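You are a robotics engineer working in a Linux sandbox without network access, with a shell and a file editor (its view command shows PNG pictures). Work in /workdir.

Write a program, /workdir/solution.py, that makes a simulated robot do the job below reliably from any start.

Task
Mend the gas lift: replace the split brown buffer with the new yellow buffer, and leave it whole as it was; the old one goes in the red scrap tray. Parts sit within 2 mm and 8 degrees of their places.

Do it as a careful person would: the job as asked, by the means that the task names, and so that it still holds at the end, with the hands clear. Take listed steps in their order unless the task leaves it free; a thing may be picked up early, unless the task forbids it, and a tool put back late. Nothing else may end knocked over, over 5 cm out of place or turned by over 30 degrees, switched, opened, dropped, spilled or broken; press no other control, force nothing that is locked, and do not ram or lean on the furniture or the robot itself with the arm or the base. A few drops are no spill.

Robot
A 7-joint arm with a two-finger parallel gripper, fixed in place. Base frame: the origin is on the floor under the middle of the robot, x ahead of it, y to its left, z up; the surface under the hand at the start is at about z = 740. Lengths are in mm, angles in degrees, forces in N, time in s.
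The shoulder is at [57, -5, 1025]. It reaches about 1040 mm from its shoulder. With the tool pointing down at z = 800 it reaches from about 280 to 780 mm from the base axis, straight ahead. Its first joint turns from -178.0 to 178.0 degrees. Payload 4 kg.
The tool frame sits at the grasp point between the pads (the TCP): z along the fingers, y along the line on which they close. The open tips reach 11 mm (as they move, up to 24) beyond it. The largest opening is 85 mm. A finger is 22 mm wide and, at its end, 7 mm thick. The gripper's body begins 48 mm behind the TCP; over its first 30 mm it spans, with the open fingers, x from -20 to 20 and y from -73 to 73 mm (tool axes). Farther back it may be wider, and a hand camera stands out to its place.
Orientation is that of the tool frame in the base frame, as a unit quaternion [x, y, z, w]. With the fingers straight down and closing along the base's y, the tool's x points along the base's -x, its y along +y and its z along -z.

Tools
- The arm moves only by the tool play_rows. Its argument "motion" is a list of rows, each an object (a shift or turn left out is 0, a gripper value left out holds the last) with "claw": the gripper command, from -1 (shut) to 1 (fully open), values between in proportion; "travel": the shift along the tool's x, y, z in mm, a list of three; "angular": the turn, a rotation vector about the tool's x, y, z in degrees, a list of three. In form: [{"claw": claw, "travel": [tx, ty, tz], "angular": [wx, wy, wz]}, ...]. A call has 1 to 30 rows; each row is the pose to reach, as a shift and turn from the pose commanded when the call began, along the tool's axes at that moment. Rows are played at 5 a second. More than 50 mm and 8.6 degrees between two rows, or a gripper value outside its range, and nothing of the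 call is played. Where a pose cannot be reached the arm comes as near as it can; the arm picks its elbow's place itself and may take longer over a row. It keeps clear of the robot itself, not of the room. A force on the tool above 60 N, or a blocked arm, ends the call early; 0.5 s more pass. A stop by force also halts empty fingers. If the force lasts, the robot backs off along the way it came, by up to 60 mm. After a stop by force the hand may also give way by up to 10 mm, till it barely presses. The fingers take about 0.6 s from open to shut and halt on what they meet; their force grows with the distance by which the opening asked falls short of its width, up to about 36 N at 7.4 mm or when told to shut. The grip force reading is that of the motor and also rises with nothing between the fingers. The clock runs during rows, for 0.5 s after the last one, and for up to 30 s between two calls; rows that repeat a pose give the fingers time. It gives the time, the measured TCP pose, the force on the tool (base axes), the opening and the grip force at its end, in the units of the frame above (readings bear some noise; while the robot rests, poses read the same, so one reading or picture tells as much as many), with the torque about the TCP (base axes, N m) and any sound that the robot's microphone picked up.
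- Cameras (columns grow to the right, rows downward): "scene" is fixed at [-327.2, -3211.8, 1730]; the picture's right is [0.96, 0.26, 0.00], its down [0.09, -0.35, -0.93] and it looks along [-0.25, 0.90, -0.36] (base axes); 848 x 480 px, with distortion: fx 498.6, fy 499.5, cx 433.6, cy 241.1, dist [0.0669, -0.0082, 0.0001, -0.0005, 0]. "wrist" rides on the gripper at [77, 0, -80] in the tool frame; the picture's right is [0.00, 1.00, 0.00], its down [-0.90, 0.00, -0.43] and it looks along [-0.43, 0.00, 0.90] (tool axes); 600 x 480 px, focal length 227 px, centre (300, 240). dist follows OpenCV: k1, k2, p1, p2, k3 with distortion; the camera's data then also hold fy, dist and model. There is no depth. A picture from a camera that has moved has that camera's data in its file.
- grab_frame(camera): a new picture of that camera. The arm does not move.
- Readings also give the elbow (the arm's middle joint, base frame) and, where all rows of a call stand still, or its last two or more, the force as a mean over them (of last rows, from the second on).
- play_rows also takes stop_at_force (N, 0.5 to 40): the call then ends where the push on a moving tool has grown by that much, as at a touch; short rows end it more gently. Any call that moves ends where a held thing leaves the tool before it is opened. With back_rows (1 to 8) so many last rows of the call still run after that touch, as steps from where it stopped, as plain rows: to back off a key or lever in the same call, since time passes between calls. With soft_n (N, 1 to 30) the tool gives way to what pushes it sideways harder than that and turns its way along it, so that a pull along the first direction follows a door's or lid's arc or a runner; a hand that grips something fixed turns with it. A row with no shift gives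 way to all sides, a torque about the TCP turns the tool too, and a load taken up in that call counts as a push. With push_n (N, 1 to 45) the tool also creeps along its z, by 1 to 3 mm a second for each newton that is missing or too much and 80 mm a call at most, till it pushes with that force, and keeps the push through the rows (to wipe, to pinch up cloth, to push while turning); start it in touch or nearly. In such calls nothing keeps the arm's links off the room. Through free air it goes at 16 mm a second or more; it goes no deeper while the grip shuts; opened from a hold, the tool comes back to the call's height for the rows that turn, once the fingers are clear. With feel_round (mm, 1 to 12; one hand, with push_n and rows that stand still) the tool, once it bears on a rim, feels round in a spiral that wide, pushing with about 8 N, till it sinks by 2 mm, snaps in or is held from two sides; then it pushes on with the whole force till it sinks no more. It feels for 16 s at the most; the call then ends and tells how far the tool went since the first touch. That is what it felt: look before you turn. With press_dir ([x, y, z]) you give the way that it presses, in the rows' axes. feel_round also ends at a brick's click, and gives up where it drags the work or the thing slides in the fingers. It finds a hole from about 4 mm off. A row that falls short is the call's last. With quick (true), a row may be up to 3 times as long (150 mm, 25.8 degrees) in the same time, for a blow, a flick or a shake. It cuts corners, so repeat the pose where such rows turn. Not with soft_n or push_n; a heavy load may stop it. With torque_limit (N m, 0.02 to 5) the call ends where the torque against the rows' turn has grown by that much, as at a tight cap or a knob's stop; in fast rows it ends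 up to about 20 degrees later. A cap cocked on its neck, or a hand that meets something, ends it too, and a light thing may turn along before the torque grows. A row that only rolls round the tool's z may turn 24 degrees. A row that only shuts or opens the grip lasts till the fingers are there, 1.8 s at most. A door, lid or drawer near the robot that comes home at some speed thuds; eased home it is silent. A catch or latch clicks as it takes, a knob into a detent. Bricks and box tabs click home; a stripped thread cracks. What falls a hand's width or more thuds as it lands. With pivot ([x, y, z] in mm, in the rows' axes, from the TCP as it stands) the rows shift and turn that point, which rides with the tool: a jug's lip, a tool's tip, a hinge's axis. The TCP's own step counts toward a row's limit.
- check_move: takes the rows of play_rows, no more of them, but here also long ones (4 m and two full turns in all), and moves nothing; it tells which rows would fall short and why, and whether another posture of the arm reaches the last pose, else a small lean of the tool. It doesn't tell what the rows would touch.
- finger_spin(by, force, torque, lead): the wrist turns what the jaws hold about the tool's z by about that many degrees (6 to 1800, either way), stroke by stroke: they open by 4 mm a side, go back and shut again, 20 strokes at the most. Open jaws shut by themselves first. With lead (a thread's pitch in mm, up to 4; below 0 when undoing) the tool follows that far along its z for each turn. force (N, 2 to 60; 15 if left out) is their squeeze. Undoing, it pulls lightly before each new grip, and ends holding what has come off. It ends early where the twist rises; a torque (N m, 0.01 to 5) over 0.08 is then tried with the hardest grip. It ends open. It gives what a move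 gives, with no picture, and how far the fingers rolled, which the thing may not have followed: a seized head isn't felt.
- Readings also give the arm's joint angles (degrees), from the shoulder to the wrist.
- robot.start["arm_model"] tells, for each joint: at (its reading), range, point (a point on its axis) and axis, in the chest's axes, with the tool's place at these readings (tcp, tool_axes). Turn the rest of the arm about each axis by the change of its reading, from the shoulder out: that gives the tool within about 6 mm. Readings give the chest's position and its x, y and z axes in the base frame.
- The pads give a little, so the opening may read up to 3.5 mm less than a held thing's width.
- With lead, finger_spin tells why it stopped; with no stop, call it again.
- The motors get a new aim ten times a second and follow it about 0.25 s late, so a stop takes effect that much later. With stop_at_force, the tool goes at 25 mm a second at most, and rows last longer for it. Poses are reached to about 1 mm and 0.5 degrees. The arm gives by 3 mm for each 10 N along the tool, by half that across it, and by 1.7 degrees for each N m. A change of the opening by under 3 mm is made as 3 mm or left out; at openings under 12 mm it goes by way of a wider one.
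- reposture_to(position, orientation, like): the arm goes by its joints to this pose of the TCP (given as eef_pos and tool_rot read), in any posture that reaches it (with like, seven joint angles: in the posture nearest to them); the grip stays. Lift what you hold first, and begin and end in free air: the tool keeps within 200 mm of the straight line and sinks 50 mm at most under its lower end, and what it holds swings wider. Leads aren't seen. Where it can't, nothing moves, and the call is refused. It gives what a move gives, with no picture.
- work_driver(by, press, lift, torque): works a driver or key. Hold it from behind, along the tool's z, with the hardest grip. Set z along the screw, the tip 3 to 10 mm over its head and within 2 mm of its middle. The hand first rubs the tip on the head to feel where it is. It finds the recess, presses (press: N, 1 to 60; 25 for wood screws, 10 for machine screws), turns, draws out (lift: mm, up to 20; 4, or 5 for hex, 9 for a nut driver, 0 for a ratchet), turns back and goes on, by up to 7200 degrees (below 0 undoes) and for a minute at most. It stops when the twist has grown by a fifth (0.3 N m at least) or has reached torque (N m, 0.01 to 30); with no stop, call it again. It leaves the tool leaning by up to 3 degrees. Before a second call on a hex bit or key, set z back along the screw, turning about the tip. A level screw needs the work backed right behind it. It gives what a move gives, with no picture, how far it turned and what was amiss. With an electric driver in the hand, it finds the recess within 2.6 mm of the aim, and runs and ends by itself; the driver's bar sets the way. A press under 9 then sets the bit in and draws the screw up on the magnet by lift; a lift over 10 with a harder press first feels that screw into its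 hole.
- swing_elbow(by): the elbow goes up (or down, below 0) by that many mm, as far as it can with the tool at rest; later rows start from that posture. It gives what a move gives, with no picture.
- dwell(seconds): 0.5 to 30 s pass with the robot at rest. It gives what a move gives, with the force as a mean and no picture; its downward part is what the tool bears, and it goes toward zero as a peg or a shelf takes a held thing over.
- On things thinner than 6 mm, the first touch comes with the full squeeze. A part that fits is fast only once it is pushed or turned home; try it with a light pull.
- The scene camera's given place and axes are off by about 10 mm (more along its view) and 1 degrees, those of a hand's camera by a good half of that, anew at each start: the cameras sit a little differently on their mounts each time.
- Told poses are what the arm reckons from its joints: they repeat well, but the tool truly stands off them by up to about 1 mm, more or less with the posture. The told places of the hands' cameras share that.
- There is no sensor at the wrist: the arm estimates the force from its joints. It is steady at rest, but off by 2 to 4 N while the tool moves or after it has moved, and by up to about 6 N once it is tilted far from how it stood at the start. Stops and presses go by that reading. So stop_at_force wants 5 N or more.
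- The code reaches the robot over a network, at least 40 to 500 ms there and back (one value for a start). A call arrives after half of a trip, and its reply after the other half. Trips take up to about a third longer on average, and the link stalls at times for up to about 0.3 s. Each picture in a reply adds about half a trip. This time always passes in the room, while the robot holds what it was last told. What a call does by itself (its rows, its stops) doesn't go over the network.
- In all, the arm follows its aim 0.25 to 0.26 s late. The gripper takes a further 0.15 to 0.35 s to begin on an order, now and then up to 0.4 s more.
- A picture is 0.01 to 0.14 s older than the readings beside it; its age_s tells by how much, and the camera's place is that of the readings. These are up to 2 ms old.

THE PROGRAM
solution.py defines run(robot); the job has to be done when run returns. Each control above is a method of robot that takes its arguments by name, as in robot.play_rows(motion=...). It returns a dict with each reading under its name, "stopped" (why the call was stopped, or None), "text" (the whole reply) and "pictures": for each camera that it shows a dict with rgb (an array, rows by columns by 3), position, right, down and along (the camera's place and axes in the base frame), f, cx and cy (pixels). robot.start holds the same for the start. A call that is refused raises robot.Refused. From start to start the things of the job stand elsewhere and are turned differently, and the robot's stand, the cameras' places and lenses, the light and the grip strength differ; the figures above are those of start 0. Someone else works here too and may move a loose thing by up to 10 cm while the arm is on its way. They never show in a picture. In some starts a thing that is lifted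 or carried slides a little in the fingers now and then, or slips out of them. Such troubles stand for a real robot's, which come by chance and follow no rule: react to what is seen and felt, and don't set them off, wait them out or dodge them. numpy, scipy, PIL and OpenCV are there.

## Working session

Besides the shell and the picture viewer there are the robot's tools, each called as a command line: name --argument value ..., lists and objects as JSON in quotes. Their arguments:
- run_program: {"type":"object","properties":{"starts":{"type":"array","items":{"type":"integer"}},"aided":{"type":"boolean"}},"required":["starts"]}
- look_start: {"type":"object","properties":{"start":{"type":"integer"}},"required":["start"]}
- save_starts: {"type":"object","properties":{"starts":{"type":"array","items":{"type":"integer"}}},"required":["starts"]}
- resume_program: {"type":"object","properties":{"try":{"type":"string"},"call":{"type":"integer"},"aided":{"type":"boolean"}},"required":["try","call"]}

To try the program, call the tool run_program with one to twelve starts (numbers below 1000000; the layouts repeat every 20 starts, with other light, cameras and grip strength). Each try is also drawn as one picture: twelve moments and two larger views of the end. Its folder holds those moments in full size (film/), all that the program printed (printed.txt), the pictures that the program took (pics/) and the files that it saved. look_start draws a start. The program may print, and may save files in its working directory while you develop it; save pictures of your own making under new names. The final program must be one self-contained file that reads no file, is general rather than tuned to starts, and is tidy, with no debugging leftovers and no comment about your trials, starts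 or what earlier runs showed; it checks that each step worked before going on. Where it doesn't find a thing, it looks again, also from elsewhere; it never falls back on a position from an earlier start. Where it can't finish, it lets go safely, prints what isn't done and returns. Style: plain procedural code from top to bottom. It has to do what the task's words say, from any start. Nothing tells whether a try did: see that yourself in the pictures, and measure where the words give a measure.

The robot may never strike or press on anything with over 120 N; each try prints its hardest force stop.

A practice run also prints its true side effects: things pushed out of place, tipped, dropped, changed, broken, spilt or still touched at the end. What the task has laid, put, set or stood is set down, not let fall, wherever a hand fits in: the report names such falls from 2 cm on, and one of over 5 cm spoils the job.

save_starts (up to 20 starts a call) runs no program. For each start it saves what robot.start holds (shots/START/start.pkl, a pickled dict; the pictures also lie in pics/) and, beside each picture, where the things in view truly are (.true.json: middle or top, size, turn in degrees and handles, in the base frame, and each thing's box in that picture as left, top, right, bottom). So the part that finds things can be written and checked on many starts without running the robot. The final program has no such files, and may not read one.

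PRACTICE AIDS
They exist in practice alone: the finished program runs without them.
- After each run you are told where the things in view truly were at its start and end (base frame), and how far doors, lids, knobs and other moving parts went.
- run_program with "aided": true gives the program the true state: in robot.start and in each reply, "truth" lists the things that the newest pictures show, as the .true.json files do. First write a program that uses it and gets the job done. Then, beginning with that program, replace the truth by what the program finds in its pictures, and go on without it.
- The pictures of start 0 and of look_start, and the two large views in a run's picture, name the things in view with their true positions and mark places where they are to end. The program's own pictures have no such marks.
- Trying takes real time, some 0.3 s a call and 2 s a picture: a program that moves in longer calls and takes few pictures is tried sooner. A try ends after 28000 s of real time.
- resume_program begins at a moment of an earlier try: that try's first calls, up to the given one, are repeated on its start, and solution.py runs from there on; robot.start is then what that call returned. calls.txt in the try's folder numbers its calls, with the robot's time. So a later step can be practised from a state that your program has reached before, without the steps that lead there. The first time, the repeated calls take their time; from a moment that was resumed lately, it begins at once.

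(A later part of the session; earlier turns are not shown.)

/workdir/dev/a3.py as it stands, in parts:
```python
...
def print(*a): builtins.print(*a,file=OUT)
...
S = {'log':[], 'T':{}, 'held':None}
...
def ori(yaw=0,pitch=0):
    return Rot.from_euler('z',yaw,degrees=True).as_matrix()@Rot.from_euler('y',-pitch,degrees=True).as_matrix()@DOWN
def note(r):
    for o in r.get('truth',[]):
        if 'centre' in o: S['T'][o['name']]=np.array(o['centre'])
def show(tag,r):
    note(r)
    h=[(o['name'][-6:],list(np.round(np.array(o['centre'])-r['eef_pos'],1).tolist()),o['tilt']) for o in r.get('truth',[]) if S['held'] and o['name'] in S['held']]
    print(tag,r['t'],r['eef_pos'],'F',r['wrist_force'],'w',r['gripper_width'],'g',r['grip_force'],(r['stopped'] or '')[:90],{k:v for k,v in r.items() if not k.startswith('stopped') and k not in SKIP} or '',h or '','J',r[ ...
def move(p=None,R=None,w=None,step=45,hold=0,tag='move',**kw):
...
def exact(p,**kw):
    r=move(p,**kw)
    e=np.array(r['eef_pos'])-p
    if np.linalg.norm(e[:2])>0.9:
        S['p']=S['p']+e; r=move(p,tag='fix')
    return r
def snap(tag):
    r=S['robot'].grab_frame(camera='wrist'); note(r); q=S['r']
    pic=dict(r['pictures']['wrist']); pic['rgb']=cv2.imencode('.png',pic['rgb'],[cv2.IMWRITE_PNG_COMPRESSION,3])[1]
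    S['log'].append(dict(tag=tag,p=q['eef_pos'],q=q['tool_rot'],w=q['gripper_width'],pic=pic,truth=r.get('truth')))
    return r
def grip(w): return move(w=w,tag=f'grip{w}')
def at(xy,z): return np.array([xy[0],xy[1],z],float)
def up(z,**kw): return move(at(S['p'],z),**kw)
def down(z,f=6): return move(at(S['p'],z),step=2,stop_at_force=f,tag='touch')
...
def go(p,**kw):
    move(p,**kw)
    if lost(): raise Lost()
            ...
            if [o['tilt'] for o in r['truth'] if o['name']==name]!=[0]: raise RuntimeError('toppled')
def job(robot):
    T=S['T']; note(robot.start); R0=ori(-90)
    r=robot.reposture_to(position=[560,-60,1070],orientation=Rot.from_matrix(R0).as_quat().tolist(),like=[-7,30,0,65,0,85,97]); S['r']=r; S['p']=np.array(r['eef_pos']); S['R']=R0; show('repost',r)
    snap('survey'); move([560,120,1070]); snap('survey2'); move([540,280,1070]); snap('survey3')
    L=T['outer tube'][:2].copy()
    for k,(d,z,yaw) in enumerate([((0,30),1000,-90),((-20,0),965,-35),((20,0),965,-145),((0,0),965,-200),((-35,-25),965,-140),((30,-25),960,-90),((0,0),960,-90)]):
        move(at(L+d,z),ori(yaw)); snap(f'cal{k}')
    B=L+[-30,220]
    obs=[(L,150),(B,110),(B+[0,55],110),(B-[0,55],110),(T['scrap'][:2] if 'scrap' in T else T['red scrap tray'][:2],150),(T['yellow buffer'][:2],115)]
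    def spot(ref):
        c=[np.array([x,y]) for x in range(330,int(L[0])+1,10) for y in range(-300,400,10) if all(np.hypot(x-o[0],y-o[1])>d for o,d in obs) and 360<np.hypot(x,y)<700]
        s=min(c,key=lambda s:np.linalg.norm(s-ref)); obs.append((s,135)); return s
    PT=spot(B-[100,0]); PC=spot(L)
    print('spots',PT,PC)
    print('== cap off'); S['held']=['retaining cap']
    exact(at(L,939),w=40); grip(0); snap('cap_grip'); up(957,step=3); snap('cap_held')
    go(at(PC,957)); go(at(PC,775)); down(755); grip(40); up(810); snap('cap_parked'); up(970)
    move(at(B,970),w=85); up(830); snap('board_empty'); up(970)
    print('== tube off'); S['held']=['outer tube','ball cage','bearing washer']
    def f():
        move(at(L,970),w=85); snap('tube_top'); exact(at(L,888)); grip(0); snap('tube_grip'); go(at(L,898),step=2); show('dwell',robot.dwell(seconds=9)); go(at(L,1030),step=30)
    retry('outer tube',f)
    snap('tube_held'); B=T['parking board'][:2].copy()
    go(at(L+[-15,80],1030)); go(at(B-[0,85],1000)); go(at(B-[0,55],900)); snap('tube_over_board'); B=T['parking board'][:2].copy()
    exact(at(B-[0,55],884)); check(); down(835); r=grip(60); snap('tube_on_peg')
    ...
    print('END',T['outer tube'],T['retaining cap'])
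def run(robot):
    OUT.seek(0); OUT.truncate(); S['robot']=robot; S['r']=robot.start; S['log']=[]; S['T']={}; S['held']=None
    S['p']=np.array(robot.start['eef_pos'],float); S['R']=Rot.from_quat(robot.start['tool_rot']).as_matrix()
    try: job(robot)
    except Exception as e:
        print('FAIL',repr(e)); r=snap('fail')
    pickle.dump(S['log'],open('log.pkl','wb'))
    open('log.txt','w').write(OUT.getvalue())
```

run_program --starts '[1,3,4,6,8,9,10,11,12,13,14,15]' --aided true

```text
start 1: the program ran to its end; ended at 311 s after 174 calls; force stops 0; side effects: none; picture: runs/014_start1/film.png
truly, at the start (base frame, mm): yellow buffer middle [604.0, 15.0, 751.0], turned 170.0 degrees; outer tube middle [556.0, 150.0, 852.0], turned -90.0 degrees; retaining cap middle [556.0, 150.0, 920.0], turned -90.0 degrees; scrap top [595.0, -125.0, 744.0], turned -60.0 degrees
truly, at the end (base frame, mm): outer tube middle [556.0, 150.0, 852.0], turned -91.0 degrees; retaining cap middle [556.0, 150.0, 921.0], turned -96.0 degrees; split brown buffer middle [596.0, -125.0, 755.0], turned -101.0 degrees; scrap top [595.0, -125.0, 744.0], turned -60.0 degrees; leaflet middle [782.0, 301.0, 873.0], turned -94.0 degrees; parking board middle [526.0, 370.0, 759.0], turned -90.0 degrees; red scrap tray middle [595.0, -125.0, 757.0], turned -60.0 degrees

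start 3: the program ran to its end; ended at 295 s after 180 calls; force stops 0; side effects: none; picture: runs/014_start3/film.png
truly, at the start (base frame, mm): outer tube middle [606.0, 150.0, 852.0], turned -90.0 degrees; scrap top [726.0, 6.0, 744.0], turned -80.0 degrees
truly, at the end (base frame, mm): outer tube middle [606.0, 150.0, 852.0], turned -90.0 degrees; retaining cap middle [606.0, 150.0, 920.0], turned -90.0 degrees; split brown buffer middle [727.0, 6.0, 755.0], turned 180.0 degrees; scrap top [726.0, 6.0, 744.0], turned -80.0 degrees; red scrap tray middle [726.0, 6.0, 757.0], turned -80.0 degrees; parking board middle [576.0, 370.0, 759.0], turned -90.0 degrees; leaflet middle [818.0, 492.0, 873.0], turned -95.0 degrees

start 4: the program ran to its end; ended at 335 s after 177 calls; force stops 0; side effects: none; picture: runs/014_start4/film.png
truly, at the start (base frame, mm): yellow buffer middle [683.0, -45.0, 751.0], turned -165.0 degrees; outer tube middle [706.0, 50.0, 852.0], turned -90.0 degrees; retaining cap middle [706.0, 50.0, 920.0], turned -90.0 degrees; scrap top [917.0, -81.0, 744.0], turned -75.0 degrees
truly, at the end (base frame, mm): outer tube middle [706.0, 50.0, 852.0], turned -90.0 degrees; retaining cap middle [706.0, 50.0, 921.0], turned -90.0 degrees; split brown buffer middle [933.0, -82.0, 755.0], turned -177.0 degrees; scrap top [918.0, -81.0, 744.0], turned -75.0 degrees; parking board middle [676.0, 270.0, 759.0], turned -90.0 degrees; red scrap tray middle [918.0, -81.0, 757.0], turned -75.0 degrees; leaflet middle [954.0, 358.0, 873.0], turned -86.0 degrees

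start 6: the program ran to its end; ended at 302 s after 178 calls; force stops 0; side effects: none; picture: runs/014_start6/film.png
truly, at the start (base frame, mm): yellow buffer middle [664.0, 7.0, 751.0], turned 73.0 degrees; outer tube middle [656.0, 150.0, 852.0], turned -90.0 degrees; retaining cap middle [656.0, 150.0, 920.0], turned -90.0 degrees; scrap top [611.0, -151.0, 744.0], turned 15.0 degrees
truly, at the end (base frame, mm): outer tube middle [656.0, 150.0, 852.0], turned -90.0 degrees; retaining cap middle [656.0, 150.0, 920.0], turned -90.0 degrees; split brown buffer middle [610.0, -151.0, 755.0], turned -90.0 degrees; scrap top [611.0, -151.0, 744.0], turned 15.0 degrees; parking board middle [626.0, 370.0, 759.0], turned -90.0 degrees; red scrap tray middle [611.0, -151.0, 757.0], turned 15.0 degrees; leaflet middle [933.0, 398.0, 873.0], turned -83.0 degrees

start 8: the program ran to its end; ended at 262 s after 191 calls; force stops 0; side effects: none; picture: runs/014_start8/film.png
truly, at the start (base frame, mm): outer tube middle [556.0, 100.0, 852.0], turned -90.0 degrees; retaining cap middle [556.0, 100.0, 920.0], turned -90.0 degrees; scrap top [469.0, -98.0, 744.0], turned 112.0 degrees; parking board middle [526.0, 320.0, 759.0], turned -90.0 degrees
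truly, at the end (base frame, mm): outer tube middle [556.0, 100.0, 852.0], turned -94.0 degrees; retaining cap middle [556.0, 100.0, 920.0], turned -90.0 degrees; red scrap tray middle [469.0, -98.0, 757.0], turned 112.0 degrees; parking board middle [526.0, 320.0, 759.0], turned -90.0 degrees; leaflet middle [819.0, 368.0, 873.0], turned -73.0 degrees

start 9: the program ran to its end; ended at 252 s after 180 calls; force stops 0; side effects: none; picture: runs/014_start9/film.png
truly, at the start (base frame, mm): yellow buffer middle [700.0, 29.0, 751.0], turned -25.0 degrees; outer tube middle [606.0, 150.0, 852.0], turned -90.0 degrees; retaining cap middle [606.0, 150.0, 920.0], turned -90.0 degrees; scrap top [454.0, 40.0, 744.0], turned -33.0 degrees
truly, at the end (base frame, mm): outer tube middle [606.0, 150.0, 852.0], turned -90.0 degrees; retaining cap middle [606.0, 150.0, 920.0], turned -90.0 degrees; split brown buffer middle [454.0, 40.0, 755.0], turned -180.0 degrees; scrap top [454.0, 40.0, 744.0], turned -33.0 degrees; red scrap tray middle [454.0, 40.0, 757.0], turned -33.0 degrees; parking board middle [576.0, 370.0, 759.0], turned -90.0 degrees; leaflet middle [898.0, 394.0, 873.0], turned -96.0 degrees

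start 10: the program ran to its end; ended at 267 s after 174 calls; force stops 0; side effects: none; picture: runs/014_start10/film.png
truly, at the start (base frame, mm): yellow buffer middle [646.0, -157.0, 751.0], turned -10.0 degrees; outer tube middle [606.0, 50.0, 852.0], turned -90.0 degrees; scrap top [763.0, -102.0, 744.0], turned -113.0 degrees
truly, at the end (base frame, mm): outer tube middle [606.0, 50.0, 852.0], turned -90.0 degrees; retaining cap middle [606.0, 50.0, 920.0], turned -90.0 degrees; split brown buffer middle [763.0, -102.0, 755.0], turned 180.0 degrees; scrap top [763.0, -103.0, 744.0], turned -113.0 degrees; red scrap tray middle [763.0, -103.0, 757.0], turned -113.0 degrees; parking board middle [576.0, 270.0, 759.0], turned -90.0 degrees; leaflet middle [768.0, 306.0, 873.0], turned -88.0 degrees

start 11: the program ran to its end; ended at 247 s after 179 calls; force stops 0; side effects: none; picture: runs/014_start11/film.png
truly, at the start (base frame, mm): yellow buffer middle [647.0, -72.0, 751.0], turned 121.0 degrees; outer tube middle [556.0, 150.0, 852.0], turned -90.0 degrees; retaining cap middle [556.0, 150.0, 920.0], turned -90.0 degrees; scrap top [429.0, -10.0, 744.0], turned -124.0 degrees
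truly, at the end (base frame, mm): outer tube middle [556.0, 150.0, 852.0], turned -90.0 degrees; retaining cap middle [556.0, 150.0, 920.0], turned -90.0 degrees; split brown buffer middle [429.0, -10.0, 755.0], turned -90.0 degrees; scrap top [429.0, -10.0, 744.0], turned -124.0 degrees; red scrap tray middle [429.0, -10.0, 757.0], turned -124.0 degrees; parking board middle [526.0, 370.0, 759.0], turned -90.0 degrees; leaflet middle [835.0, 381.0, 873.0], turned -95.0 degrees

start 12: the program ran to its end; ended at 270 s after 177 calls; force stops 0; side effects: none; picture: runs/014_start12/film.png
truly, at the start (base frame, mm): yellow buffer middle [436.0, -110.0, 751.0], turned -142.0 degrees; outer tube middle [556.0, 0.0, 852.0], turned -90.0 degrees; retaining cap middle [556.0, 0.0, 920.0], turned -90.0 degrees; scrap top [605.0, -158.0, 744.0], turned 106.0 degrees
truly, at the end (base frame, mm): outer tube middle [556.0, 0.0, 852.0], turned -90.0 degrees; retaining cap middle [556.0, 0.0, 921.0], turned -77.0 degrees; split brown buffer middle [605.0, -159.0, 755.0], turned -180.0 degrees; scrap top [605.0, -158.0, 744.0], turned 106.0 degrees; red scrap tray middle [605.0, -158.0, 757.0], turned 106.0 degrees; parking board middle [526.0, 220.0, 759.0], turned -90.0 degrees; leaflet middle [795.0, 172.0, 873.0], turned -91.0 degrees

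start 13: the program ran to its end; ended at 259 s after 180 calls; force stops 0; side effects: none; picture: runs/014_start13/film.png
truly, at the start (base frame, mm): yellow buffer middle [434.0, -72.0, 751.0], turned 158.0 degrees; outer tube middle [556.0, 0.0, 852.0], turned -90.0 degrees; retaining cap middle [556.0, 0.0, 920.0], turned -90.0 degrees; scrap top [655.0, -147.0, 744.0], turned -101.0 degrees
truly, at the end (base frame, mm): outer tube middle [556.0, 0.0, 852.0], turned -90.0 degrees; retaining cap middle [556.0, 0.0, 920.0], turned -90.0 degrees; red scrap tray middle [655.0, -147.0, 757.0], turned -101.0 degrees; parking board middle [526.0, 220.0, 759.0], turned -90.0 degrees; leaflet middle [839.0, 243.0, 873.0], turned -102.0 degrees

start 14: the program ran to its end; ended at 294 s after 182 calls; force stops 0; side effects: none; picture: runs/014_start14/film.png
truly, at the start (base frame, mm): yellow buffer middle [505.0, -30.0, 751.0], turned 83.0 degrees; outer tube middle [606.0, 150.0, 852.0], turned -90.0 degrees; retaining cap middle [606.0, 150.0, 920.0], turned -90.0 degrees; scrap top [732.0, -73.0, 744.0], turned -120.0 degrees
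truly, at the end (base frame, mm): outer tube middle [606.0, 151.0, 852.0], turned -90.0 degrees; retaining cap middle [606.0, 150.0, 921.0], turned -91.0 degrees; split brown buffer middle [733.0, -75.0, 755.0], turned -180.0 degrees; parking board middle [575.0, 369.0, 759.0], turned -90.0 degrees; red scrap tray middle [732.0, -73.0, 757.0], turned -120.0 degrees; leaflet middle [845.0, 414.0, 873.0], turned -110.0 degrees

start 15: the program ran to its end; ended at 273 s after 182 calls; force stops 0; side effects: none; picture: runs/014_start15/film.png
truly, at the start (base frame, mm): outer tube middle [656.0, 100.0, 852.0], turned -90.0 degrees; retaining cap middle [656.0, 100.0, 920.0], turned -90.0 degrees; scrap top [789.0, -37.0, 744.0], turned 141.0 degrees
truly, at the end (base frame, mm): outer tube middle [656.0, 100.0, 852.0], turned -90.0 degrees; retaining cap middle [656.0, 100.0, 920.0], turned -90.0 degrees; split brown buffer middle [790.0, -36.0, 755.0], turned 180.0 degrees; scrap top [789.0, -37.0, 744.0], turned 141.0 degrees; red scrap tray middle [789.0, -37.0, 757.0], turned 141.0 degrees; parking board middle [625.0, 320.0, 759.0], turned -91.0 degrees; leaflet middle [954.0, 351.0, 873.0], turned -84.0 degrees
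```

```bash
cd /workdir; python3 dev/anom.py runs/014_start* | cut -c1-230
```

```text
##### runs/014_start1
== tube off move 89.5 [541.7, 229.4, 1030.5] w 48.8 ['slide r tube [0.3, 0.0, -35.7]->[0.3, 0.6, -39.5] tilt 0']
== tube off move 92.5 [526.3, 314.4, 900.4] w 48.8 ['slide r tube [-0.6, 0.0, -39.6]->[-0.3, 0.6, -45.4] tilt 0']
== tube off grip60 100.6 [526.6, 314.4, 859.0] w 60.8 ['thud +28.2']
== cap on END [556. 150. 852.] [556. 150. 921.]
##### runs/014_start10
== tube off grip60 88.6 [576.5, 215.2, 850.4] w 60.5 ['thud +24.7']
== old off move 134.2 [693.9, -93.0, 964.6] w 24.2 ['slide buffer [-0.2, -0.3, -20.9]->[2.1, 0.0, -21.6] tilt 7']
== cap on END [606.  50. 852.] [606.  50. 920.]
##### runs/014_start11
== tube off grip60 85.7 [525.9, 314.2, 850.2] w 60.4 ['thud +25.8']
== cap on END [556. 150. 852.] [556. 150. 920.]
##### runs/014_start12
== tube off grip60 90.4 [527.0, 165.7, 850.9] w 60.5 ['thud +24.6']
== cap on END [556.   0. 852.] [556.   0. 921.]
##### runs/014_start13
== cap on END [556.   0. 852.] [556.   0. 920.]
##### runs/014_start14
== tube off grip60 95.8 [576.1, 315.6, 851.6] w 60.5 ['thud +25.7']
== cap on END [606. 151. 852.] [606. 150. 921.]
##### runs/014_start15
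== tube off grip60 87.3 [625.8, 265.2, 851.0] w 60.5 ['thud +24.5']
== old off move 131.2 [699.6, -32.8, 965.3] w 23.9 ['slide buffer [-0.3, 0.0, -20.3]->[3.4, 0.8, -20.3] tilt 10']
== new on move 147.2 [735.3, 154.4, 965.3] w 50.0 ['REACH']
== new on move 158.2 [737.1, 163.5, 956.0] w 23.9 ['REACH']
== cap on END [656. 100. 852.] [656. 100. 920.]
##### runs/014_start3
== tube off grip60 97.0 [576.9, 315.2, 849.8] w 60.4 ['thud +27.7']
== cap on END [606. 150. 852.] [606. 150. 920.]
##### runs/014_start4
== tube off grip60 104.6 [676.0, 214.7, 851.0] w 60.8 ['thud +28.4']
== old off move 160.5 [706.4, 49.7, 964.5] w 24.0 ['slide buffer [0.5, 1.4, -19.4]->[0.6, 0.3, -30.5] tilt 2']
== old off move 164.6 [697.2, -62.7, 964.0] w 24.0 ['slide buffer [0.6, 0.3, -30.5]->[17.8, -0.3, -25.0] tilt 36']
== cap on END [706.  50. 852.] [706.  50. 921.]
##### runs/014_start6
== tube off grip60 93.6 [626.5, 315.4, 850.7] w 60.9 ['thud +27.2']
== cap on END [656. 150. 852.] [656. 150. 920.]
##### runs/014_start8
== tube off move 62.5 [555.6, 100.2, 1017.8] w 21.3 ['LEFT']
== tube off LOST outer tube [('outer tube', [556.0, 100.0, 852.0], 0)]
== tube off grip60 95.1 [526.2, 265.6, 850.8] w 60.5 ['thud +45.6']
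== cap on END [556. 100. 852.] [556. 100. 920.]
##### runs/014_start9
== tube off grip60 74.2 [575.6, 314.8, 850.6] w 60.4 ['thud +24.6']
== cap on END [606. 150. 852.] [606. 150. 920.]
```

```bash
cd /workdir; python3 - <<'EOF'
import pickle,glob
for d in sorted(glob.glob('runs/01[34]_start*')):
    log=pickle.load(open(d+'/log.pkl','rb')); first={}; out=[]
    for e in log:
        for o in e['truth']:
            n=o['name']
            if n=='yellow buffer' and o['centre'][2]<755 or n in('red scrap tray','parking board','leaflet') or n=='retaining cap' and o['centre'][2]<750 or n=='outer tube' and o['centre'][2]<802:
                if n in first and max(abs(a-b) for a,b in zip(first[n],o['centre']))>3: out.append((e['tag'],n,first[n],o['centre']))
                first[n]=o['centre']
    print(d,[o['centre'][:2] for e in log[:3] for o in e['truth'] if o['name']=='yellow buffer'][:1],out)
EOF
python3 - <<'EOF'
s=open('/workdir/dev/a3.py').read()
i=s.index('def job(robot):'); j=s.index('def run(robot):')
job='''def job(robot):
    T=S['T']; note(robot.start); R0=ori(-90)
    r=robot.reposture_to(position=[560,-60,1070],orientation=Rot.from_matrix(R0).as_quat().tolist(),like=[-7,30,0,65,0,85,97]); S['r']=r; S['p']=np.array(r['eef_pos']); S['R']=R0; show('repost',r)
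    move([560,50,1070]); snap('survey')
    L=T['outer tube'][:2].copy(); S['held']=['retaining cap']
    exact(at(L,980),w=40); up(937.5); grip(0); up(957,step=3)
    A=np.array([400,330]); B=np.array([400,200]); 
    for k in range(14):
        print('== carry',k)
        try:
            go(at(S['p'],960)); go(at(B,960)); go(at(A,960)); go(at(A,780)); down(755); grip(40)
        except Lost:
            S['robot'].dwell(seconds=1); grip(85); up(1000); r=snap('lost'); h=[(o['name'],o['centre'],o['tilt']) for o in r['truth'] if o['name'] in S['held']]; print('LOST',h)
            if not h or h[0][2]!=0: return
        A,B=B,A
        move(at(T['retaining cap'],790),w=40); up(765); grip(0)
'''
open('/workdir/dev/a4.py','w').write(s[:i]+job+s[j:])
EOF
cp dev/a4.py solution.py
```

```text
runs/013_start0 [[665.0, -78.0]] []
runs/013_start1 [[604.0, 15.0]] []
runs/013_start2 [[546.0, -99.0]] []
runs/013_start3 [[688.0, 191.0]] [('new_grip', 'red scrap tray', [726.0, 6.0, 757.0], [709.0, 25.0, 757.0]), ('fail', 'parking board', [575.0, 369.0, 759.0], [575.0, 351.0, 759.0])]
runs/013_start4 [[683.0, -45.0]] [('fail', 'parking board', [676.0, 270.0, 759.0], [668.0, 309.0, 759.0])]
runs/013_start5 [[546.0, 140.0]] []
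runs/013_start6 [[664.0, 7.0]] []
runs/013_start8 [[656.0, -64.0]] []
runs/014_start1 [[604.0, 15.0]] [('new2', 'yellow buffer', [604.0, 15.0, 751.0], [619.0, 109.0, 751.0])]
runs/014_start10 [[646.0, -157.0]] []
runs/014_start11 [[647.0, -72.0]] []
runs/014_start12 [[436.0, -110.0]] []
runs/014_start13 [[434.0, -72.0]] []
runs/014_start14 [[505.0, -30.0]] []
runs/014_start15 [[738.0, 163.0]] []
runs/014_start3 [[688.0, 191.0]] []
runs/014_start4 [[683.0, -45.0]] []
runs/014_start6 [[664.0, 7.0]] []
runs/014_start8 [[656.0, -64.0]] []
runs/014_start9 [[700.0, 29.0]] []
```

run_program --starts '[1,4,7,8,20,21]' --aided true

```text
start 1: the program ran to its end; ended at 247 s after 133 calls; force stops 0; side effects: gl cap is still touched; picture: runs/015_start1/film.png
truly, at the start (base frame, mm): yellow buffer middle [604.0, 15.0, 751.0], turned 170.0 degrees; outer tube middle [556.0, 150.0, 852.0], turned -90.0 degrees; retaining cap middle [556.0, 150.0, 920.0], turned -90.0 degrees; scrap top [595.0, -125.0, 744.0], turned -60.0 degrees
truly, at the end (base frame, mm): outer tube middle [556.0, 150.0, 852.0], turned -90.0 degrees; retaining cap middle [399.0, 200.0, 747.0], turned -103.0 degrees; parking board middle [526.0, 370.0, 759.0], turned -90.0 degrees; red scrap tray middle [595.0, -125.0, 757.0], turned -60.0 degrees; leaflet middle [782.0, 301.0, 873.0], turned -94.0 degrees

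start 4: the program ran to its end; ended at 265 s after 133 calls; force stops 0; side effects: gl cap is still touched; picture: runs/015_start4/film.png
truly, at the start (base frame, mm): yellow buffer middle [683.0, -45.0, 751.0], turned -165.0 degrees; outer tube middle [706.0, 50.0, 852.0], turned -90.0 degrees; retaining cap middle [706.0, 50.0, 920.0], turned -90.0 degrees; scrap top [917.0, -81.0, 744.0], turned -75.0 degrees
truly, at the end (base frame, mm): outer tube middle [706.0, 50.0, 852.0], turned -90.0 degrees; retaining cap middle [400.0, 200.0, 747.0], turned -102.0 degrees; parking board middle [676.0, 270.0, 759.0], turned -90.0 degrees

start 7: the program ran to its end; ended at 202 s after 133 calls; force stops 0; side effects: gl cap is still touched; picture: runs/015_start7/film.png
truly, at the start (base frame, mm): yellow buffer middle [405.0, 73.0, 751.0], turned -37.0 degrees; outer tube middle [556.0, 150.0, 852.0], turned -90.0 degrees; retaining cap middle [556.0, 150.0, 920.0], turned -90.0 degrees; scrap top [604.0, -99.0, 744.0], turned -160.0 degrees; red scrap tray middle [604.0, -99.0, 757.0], turned -160.0 degrees; parking board middle [526.0, 370.0, 759.0], turned -90.0 degrees
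truly, at the end (base frame, mm): yellow buffer middle [405.0, 73.0, 751.0], turned -37.0 degrees; outer tube middle [556.0, 150.0, 852.0], turned -90.0 degrees; retaining cap middle [400.0, 201.0, 747.0], turned -77.0 degrees; parking board middle [526.0, 370.0, 759.0], turned -90.0 degrees; red scrap tray middle [604.0, -99.0, 757.0], turned -160.0 degrees; leaflet middle [798.0, 403.0, 873.0], turned -76.0 degrees

start 8: the program ran to its end; ended at 202 s after 133 calls; force stops 0; side effects: gl cap is still touched; picture: runs/015_start8/film.png
truly, at the start (base frame, mm): outer tube middle [556.0, 100.0, 852.0], turned -90.0 degrees; retaining cap middle [556.0, 100.0, 920.0], turned -90.0 degrees; scrap top [469.0, -98.0, 744.0], turned 112.0 degrees; parking board middle [526.0, 320.0, 759.0], turned -90.0 degrees
truly, at the end (base frame, mm): outer tube middle [556.0, 100.0, 852.0], turned -90.0 degrees; retaining cap middle [400.0, 200.0, 747.0], turned -77.0 degrees; parking board middle [526.0, 320.0, 759.0], turned -90.0 degrees; red scrap tray middle [469.0, -98.0, 757.0], turned 112.0 degrees; leaflet middle [819.0, 368.0, 873.0], turned -73.0 degrees

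start 20: the program ran to its end; ended at 215 s after 133 calls; force stops 0; side effects: gl cap is still touched; picture: runs/015_start20/film.png
truly, at the start (base frame, mm): yellow buffer middle [665.0, -78.0, 751.0], turned 49.0 degrees; outer tube middle [556.0, 50.0, 852.0], turned -90.0 degrees; retaining cap middle [556.0, 50.0, 920.0], turned -90.0 degrees; scrap top [647.0, -199.0, 744.0], turned 33.0 degrees; red scrap tray middle [647.0, -199.0, 757.0], turned 33.0 degrees
truly, at the end (base frame, mm): outer tube middle [556.0, 50.0, 852.0], turned -90.0 degrees; retaining cap middle [402.0, 200.0, 747.0], turned -89.0 degrees; parking board middle [526.0, 270.0, 759.0], turned -90.0 degrees; leaflet middle [773.0, 391.0, 873.0], turned -77.0 degrees

start 21: the program ran to its end; ended at 197 s after 133 calls; force stops 0; side effects: gl cap is still touched; picture: runs/015_start21/film.png
truly, at the start (base frame, mm): yellow buffer middle [604.0, 15.0, 751.0], turned 170.0 degrees; outer tube middle [556.0, 150.0, 852.0], turned -90.0 degrees; retaining cap middle [556.0, 150.0, 920.0], turned -90.0 degrees; scrap top [595.0, -125.0, 744.0], turned -60.0 degrees; parking board middle [526.0, 370.0, 759.0], turned -90.0 degrees
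truly, at the end (base frame, mm): outer tube middle [556.0, 150.0, 852.0], turned -90.0 degrees; retaining cap middle [399.0, 199.0, 747.0], turned -76.0 degrees; parking board middle [526.0, 370.0, 759.0], turned -90.0 degrees; red scrap tray middle [595.0, -125.0, 757.0], turned -60.0 degrees; leaflet middle [782.0, 301.0, 873.0], turned -94.0 degrees
```

```bash
cd /workdir; python3 dev/anom.py runs/015_start* | cut -c1-230
```

```text
##### runs/015_start1
== carry 0 move 27.0 [400.1, 330.6, 959.6] w 18.8 ['slide ng cap [0.4, 0.0, -18.1]->[-0.1, 0.4, -24.6] tilt 0']
== carry 9 move 170.8 [399.2, 200.0, 778.3] w 18.8 ['slide ng cap [-0.2, 0.2, -16.8]->[-0.2, 0.0, -19.3] tilt 0']
##### runs/015_start20
##### runs/015_start21
== carry 5 move 81.6 [399.6, 199.1, 960.1] w 18.9 ['slide ng cap [-0.1, 0.1, -18.1]->[-0.6, 2.9, -24.1] tilt 0']
== carry 11 move 159.9 [400.3, 200.7, 960.0] w 18.9 ['slide ng cap [0.2, 0.0, -18.8]->[-0.3, 0.3, -24.0] tilt 0']
== carry 12 move 174.8 [399.9, 330.5, 780.6] w 18.9 ['slide ng cap [-0.6, -1.2, -19.5]->[0.1, -0.5, -22.6] tilt 0']
##### runs/015_start4
== carry 10 move 202.0 [400.2, 329.0, 960.4] w 18.1 ['slide ng cap [0.1, 1.3, -18.0]->[-0.2, 2.0, 7.6] tilt 2']
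##### runs/015_start7
== carry 9 move 141.4 [400.2, 199.5, 779.6] w 18.8 ['slide ng cap [-0.4, -0.9, -17.5]->[-0.2, -0.5, -19.6] tilt 0']
##### runs/015_start8
```

```bash
cd /workdir; grep -B3 -A12 '== carry 10' runs/015_start4/log.txt | sed 's/ J .*//' | cut -c1-200; grep -B5 -A3 'LOST' runs/014_start8/log.txt | sed 's/ J .*//' | cut -c1-220; grep -o 'J .*' runs/014_start6/log.txt | sed -n '1p;3p;12p;20p;30p;60p;100p'; grep -h push runs/014_*/log.txt | sed 's/ J .*//'; grep -h -A3 '== cap off' runs/014_*/log.txt | grep -c pop
```

```text
move 193.6 [400.0, 198.6, 790.3] F [0.1, -0.4, -0.2] w 40.0 g 0.1   [('ng cap', [0.0, 0.4, -43.3], 0)]
move 194.8 [399.8, 198.4, 764.4] F [-1.2, 0.1, 1.3] w 40.0 g 0.0   [('ng cap', [0.2, 0.6, -17.4], 0)]
grip0 196.4 [399.8, 198.4, 764.9] F [-0.5, 0.5, 1.4] w 18.9 g 21.8   [('ng cap', [0.2, 0.6, -17.9], 0)]
== carry 10
move 198.5 [400.2, 198.1, 960.5] F [-0.1, 0.2, -0.8] w 18.9 g 22.1   [('ng cap', [-0.2, 0.9, -17.5], 0)]
move 199.7 [399.9, 199.7, 960.0] F [0.2, -0.1, -0.5] w 18.9 g 22.3   [('ng cap', [0.1, 1.3, -18.0], 0)]
move 202.0 [400.2, 329.0, 960.4] F [0.9, -0.3, -1.5] w 18.1 g 21.6   [('ng cap', [-0.2, 2.0, 7.6], 2)]
move 203.7 [399.9, 329.2, 779.9] F [-2.2, -0.4, -0.3] w 18.1 g 21.9   [('ng cap', [0.1, 1.8, 8.1], 2)]
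touch 207.0 [400.5, 328.6, 764.1] F [-1.0, 0.8, -0.3] w 18.1 g 21.7 stopped in row 12: the force on the tool changed by as much as was asked; the commanded po  [('ng cap', [-0.5, 1.4, 7.9], 2)]
grip40 209.3 [399.5, 329.4, 764.0] F [-0.7, 0.3, -1.2] w 40.0 g 0.1   [('ng cap', [-0.5, -5.4, -17.0], 0)]
move 210.5 [399.0, 323.3, 790.4] F [-0.8, 0.0, 0.4] w 40.0 g 0.1   [('ng cap', [0.0, 0.7, -43.4], 0)]
move 211.8 [399.2, 323.7, 765.2] F [-2.1, -1.5, 0.6] w 40.0 g 0.0   [('ng cap', [-0.2, 0.3, -18.2], 0)]
grip0 213.3 [398.9, 323.5, 765.0] F [-2.4, -1.5, 0.9] w 18.9 g 21.8   [('ng cap', [0.1, 0.5, -18.0], 0)]
== carry 11
move 216.1 [398.6, 323.8, 959.6] F [-2.1, -0.6, -1.6] w 18.9 g 22.2   [('ng cap', [0.4, 0.2, -18.6], 0)]
move 218.0 [399.4, 329.7, 959.9] F [-1.6, -0.5, -1.3] w 18.9 g 21.5   [('ng cap', [0.6, 0.3, -17.9], 0)]
move 47.5 [556.5, 99.5, 888.4] F [-1.5, 0.0, 0.2] w 84.7 g 0.1   [('r tube', [-0.5, 0.5, -36.4], 0)]
grip0 49.5 [556.2, 99.9, 888.9] F [-1.2, -2.3, 2.4] w 48.6 g 43.6   [('r tube', [-0.2, 0.1, -36.9], 0)]
move 51.4 [555.9, 99.7, 897.9] F [-1.0, -0.5, -3.5] w 48.6 g 43.7   [('r tube', [0.1, 0.3, -37.9], 0)]
dwell 61.0 [555.9, 99.7, 897.8] F [-1.2, -0.5, -3.2] w 48.6 g 43.6   [('r tube', [0.1, 0.3, -37.8], 0)]
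move 62.5 [555.6, 100.2, 1017.8] F [-0.9, 1.1, 0.7] w 21.3 g 2.8 stopped in row 5: the held thing left the tool; the commanded pose is now the measured one  [('r tube', [0.4, -0.2, -165.8], 0)]
LOST outer tube [('outer tube', [556.0, 100.0, 852.0], 0)]
grip85 66.4 [555.7, 100.2, 1018.0] F [-0.7, 1.0, 1.0] w 84.7 g 0.0   [('r tube', [0.3, -0.2, -166.0], 0)]
move 67.2 [555.7, 100.2, 1018.0] F [-0.6, 1.0, 1.0] w 84.7 g 0.1   [('r tube', [0.3, -0.2, -166.0], 0)]
move 68.5 [556.1, 100.4, 969.3] F [-2.2, -0.7, 0.8] w 84.7 g 0.1   [('r tube', [-0.1, -0.4, -117.3], 0)]
J [-7.5, 26.7, -1.1, 67.1, 0.6, 86.0, 96.6]
J [27.1, 35.2, -6.5, 53.2, 3.8, 91.7, 57.8]
J [11.4, 47.0, -6.1, 55.1, 4.5, 78.0, 73.4]
J [31.6, 60.4, -7.9, 21.3, 6.9, 98.5, 55.6]
J [24.1, 49.7, -8.0, 38.5, 6.0, 92.1, 61.1]
J [-20.7, 46.0, -10.0, 74.4, 8.3, 60.3, 99.6]
J [9.0, 47.0, -12.5, 51.9, 9.2, 82.0, 71.2]
push 305.4 [556.1, 150.6, 935.7] F [-11.8, -3.2, 40.0] w 18.8 g 22.9   [('ng cap', [-0.1, -0.6, -14.7], 1)]
push 262.7 [606.1, 49.8, 935.9] F [-11.3, -1.4, 40.7] w 18.7 g 35.0  {'heard': 'snap'} [('ng cap', [-0.1, 0.2, -15.9], 0)]
push 244.2 [555.7, 150.0, 935.2] F [-11.8, -5.4, 39.0] w 18.8 g 44.6  {'heard': 'snap'} [('ng cap', [0.3, 0.0, -15.2], 0)]
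push 266.4 [556.2, 0.1, 935.8] F [-9.5, -1.3, 40.4] w 18.9 g 39.6   [('ng cap', [-0.2, -0.1, -14.8], 1)]
push 256.2 [556.1, 0.6, 936.0] F [-7.9, -3.1, 40.2] w 18.9 g 33.5  {'heard': 'snap'} [('ng cap', [-0.1, -0.6, -16.0], 0)]
push 290.3 [606.2, 151.3, 935.6] F [-10.7, -1.3, 39.9] w 18.9 g 29.0   [('ng cap', [-0.2, -1.3, -14.6], 1)]
push 269.4 [656.0, 100.3, 935.9] F [-12.0, -2.6, 39.2] w 18.7 g 31.6  {'heard': 'snap'} [('ng cap', [0.0, -0.3, -15.9], 0)]
push 290.8 [605.8, 149.8, 935.5] F [-11.8, -4.2, 39.6] w 18.8 g 33.5  {'heard': 'snap'} [('ng cap', [0.2, 0.2, -15.5], 0)]
push 329.9 [706.3, 50.2, 935.6] F [-13.2, -1.8, 40.4] w 18.9 g 22.1   [('ng cap', [-0.3, -0.2, -14.6], 1)]
push 297.1 [656.4, 149.9, 935.9] F [-10.4, -2.4, 39.7] w 18.9 g 25.5  {'heard': 'snap'} [('ng cap', [-0.4, 0.1, -15.9], 0)]
push 258.6 [556.0, 99.8, 935.9] F [-8.9, -1.9, 39.0] w 18.9 g 43.3  {'heard': 'snap'} [('ng cap', [0.0, 0.2, -15.9], 0)]
push 247.9 [605.8, 150.5, 935.5] F [-9.8, -3.2, 40.2] w 18.6 g 42.1  {'heard': 'snap'} [('ng cap', [0.2, -0.5, -15.5], 0)]
11
```

```bash
cd /workdir; cat > dev/ld.py <<'EOF'
import pickle,cv2,numpy as np
from PIL import Image,ImageDraw
def load(d):
    log=pickle.load(open(d+'/log.pkl','rb'))
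    for e in log: e['pic']['rgb']=cv2.imdecode(e['pic']['rgb'],1)
    return log
def sheet(ims,cols,out,sc=1,labels=None):
    ims=[cv2.resize(i,None,fx=sc,fy=sc,interpolation=cv2.INTER_CUBIC if sc>1 else cv2.INTER_AREA) for i in ims]
    h,w=ims[0].shape[:2]; rows=-(-len(ims)//cols); M=Image.new('RGB',(w*cols,h*rows))
    for i,im in enumerate(ims):
        im=Image.fromarray(im)
        if labels: ImageDraw.Draw(im).text((3,3),str(labels[i]),fill=(255,255,0))
        M.paste(im,(i%cols*w,i//cols*h))
    M.save(out)
EOF
python3 - <<'EOF'
import sys; sys.path.insert(0,'dev')
from ld import *
log=load('runs/014_start14')
sheet([e['pic']['rgb'] for e in log],7,'pics/a.png',0.45,[e['tag'] for e in log])
EOF
```

```text
(no output)
```

View /workdir/pics/a.png

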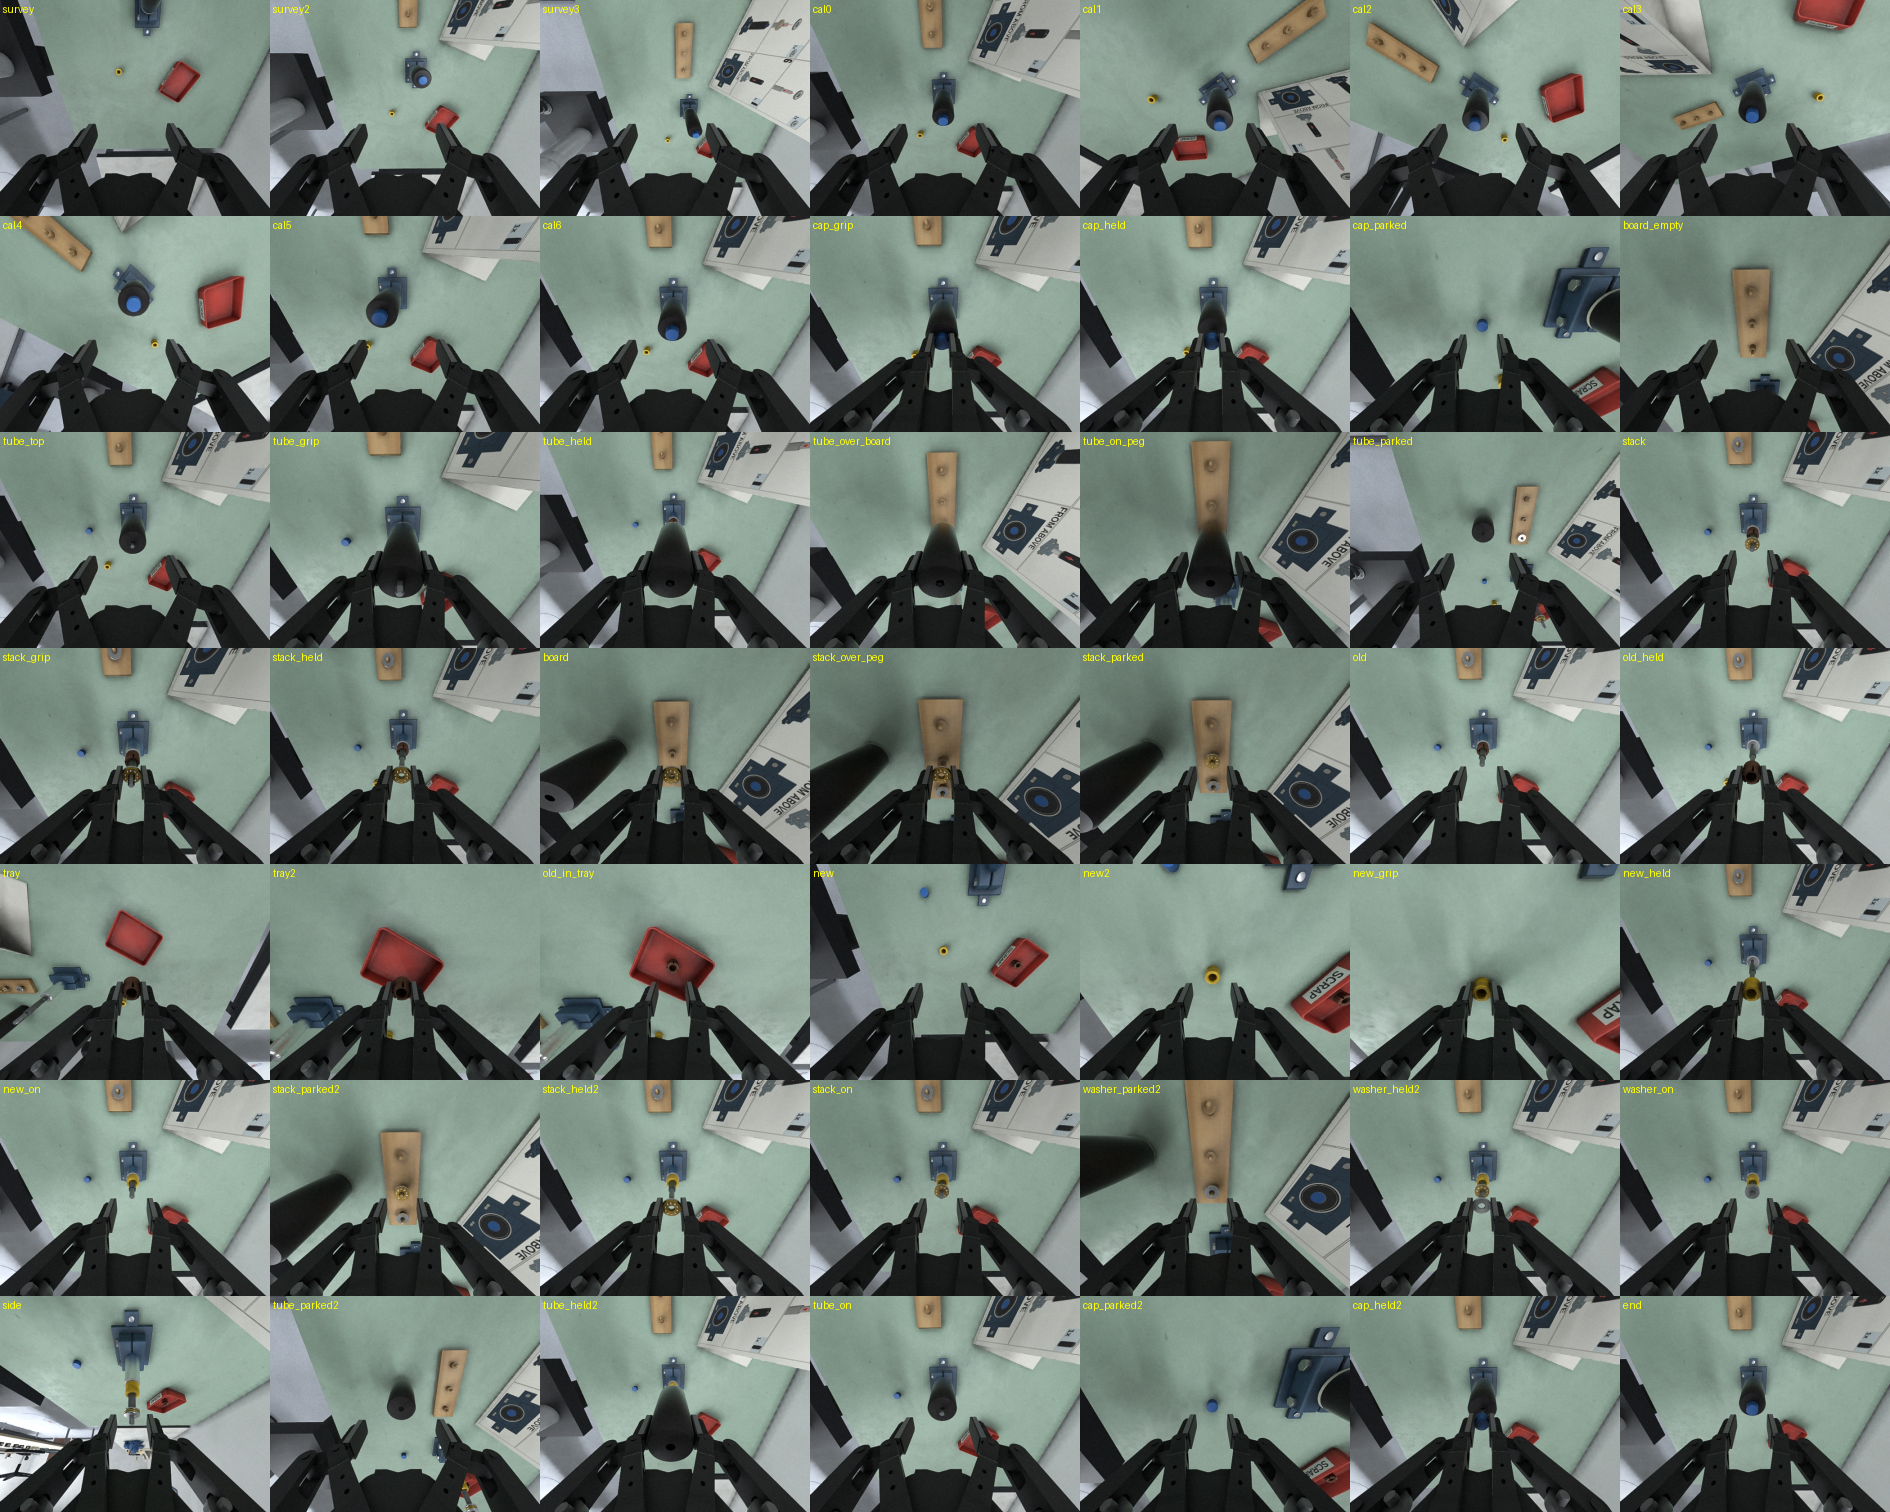

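```bash
cd /workdir; python3 - <<'EOF'
import sys; sys.path.insert(0,'dev')
from ld import *
ims=[];lab=[]
for s in (4,9,13):
    log=load(f'runs/014_start{s}')
    for t in ('cal6','cap_held2','stack_held2','washer_held2','new_held','washer_on','washer_parked2','tube_held2'):
        e=[e for e in log if e['tag']==t][-1]
        o=60 if t=='tube_held2' else 0
        ims.append(e['pic']['rgb'][190+o:340+o,240:360]); lab.append(f'{s} {t}')
sheet(ims,8,'pics/a.png',2,lab)
EOF
```

```text
(no output)
```

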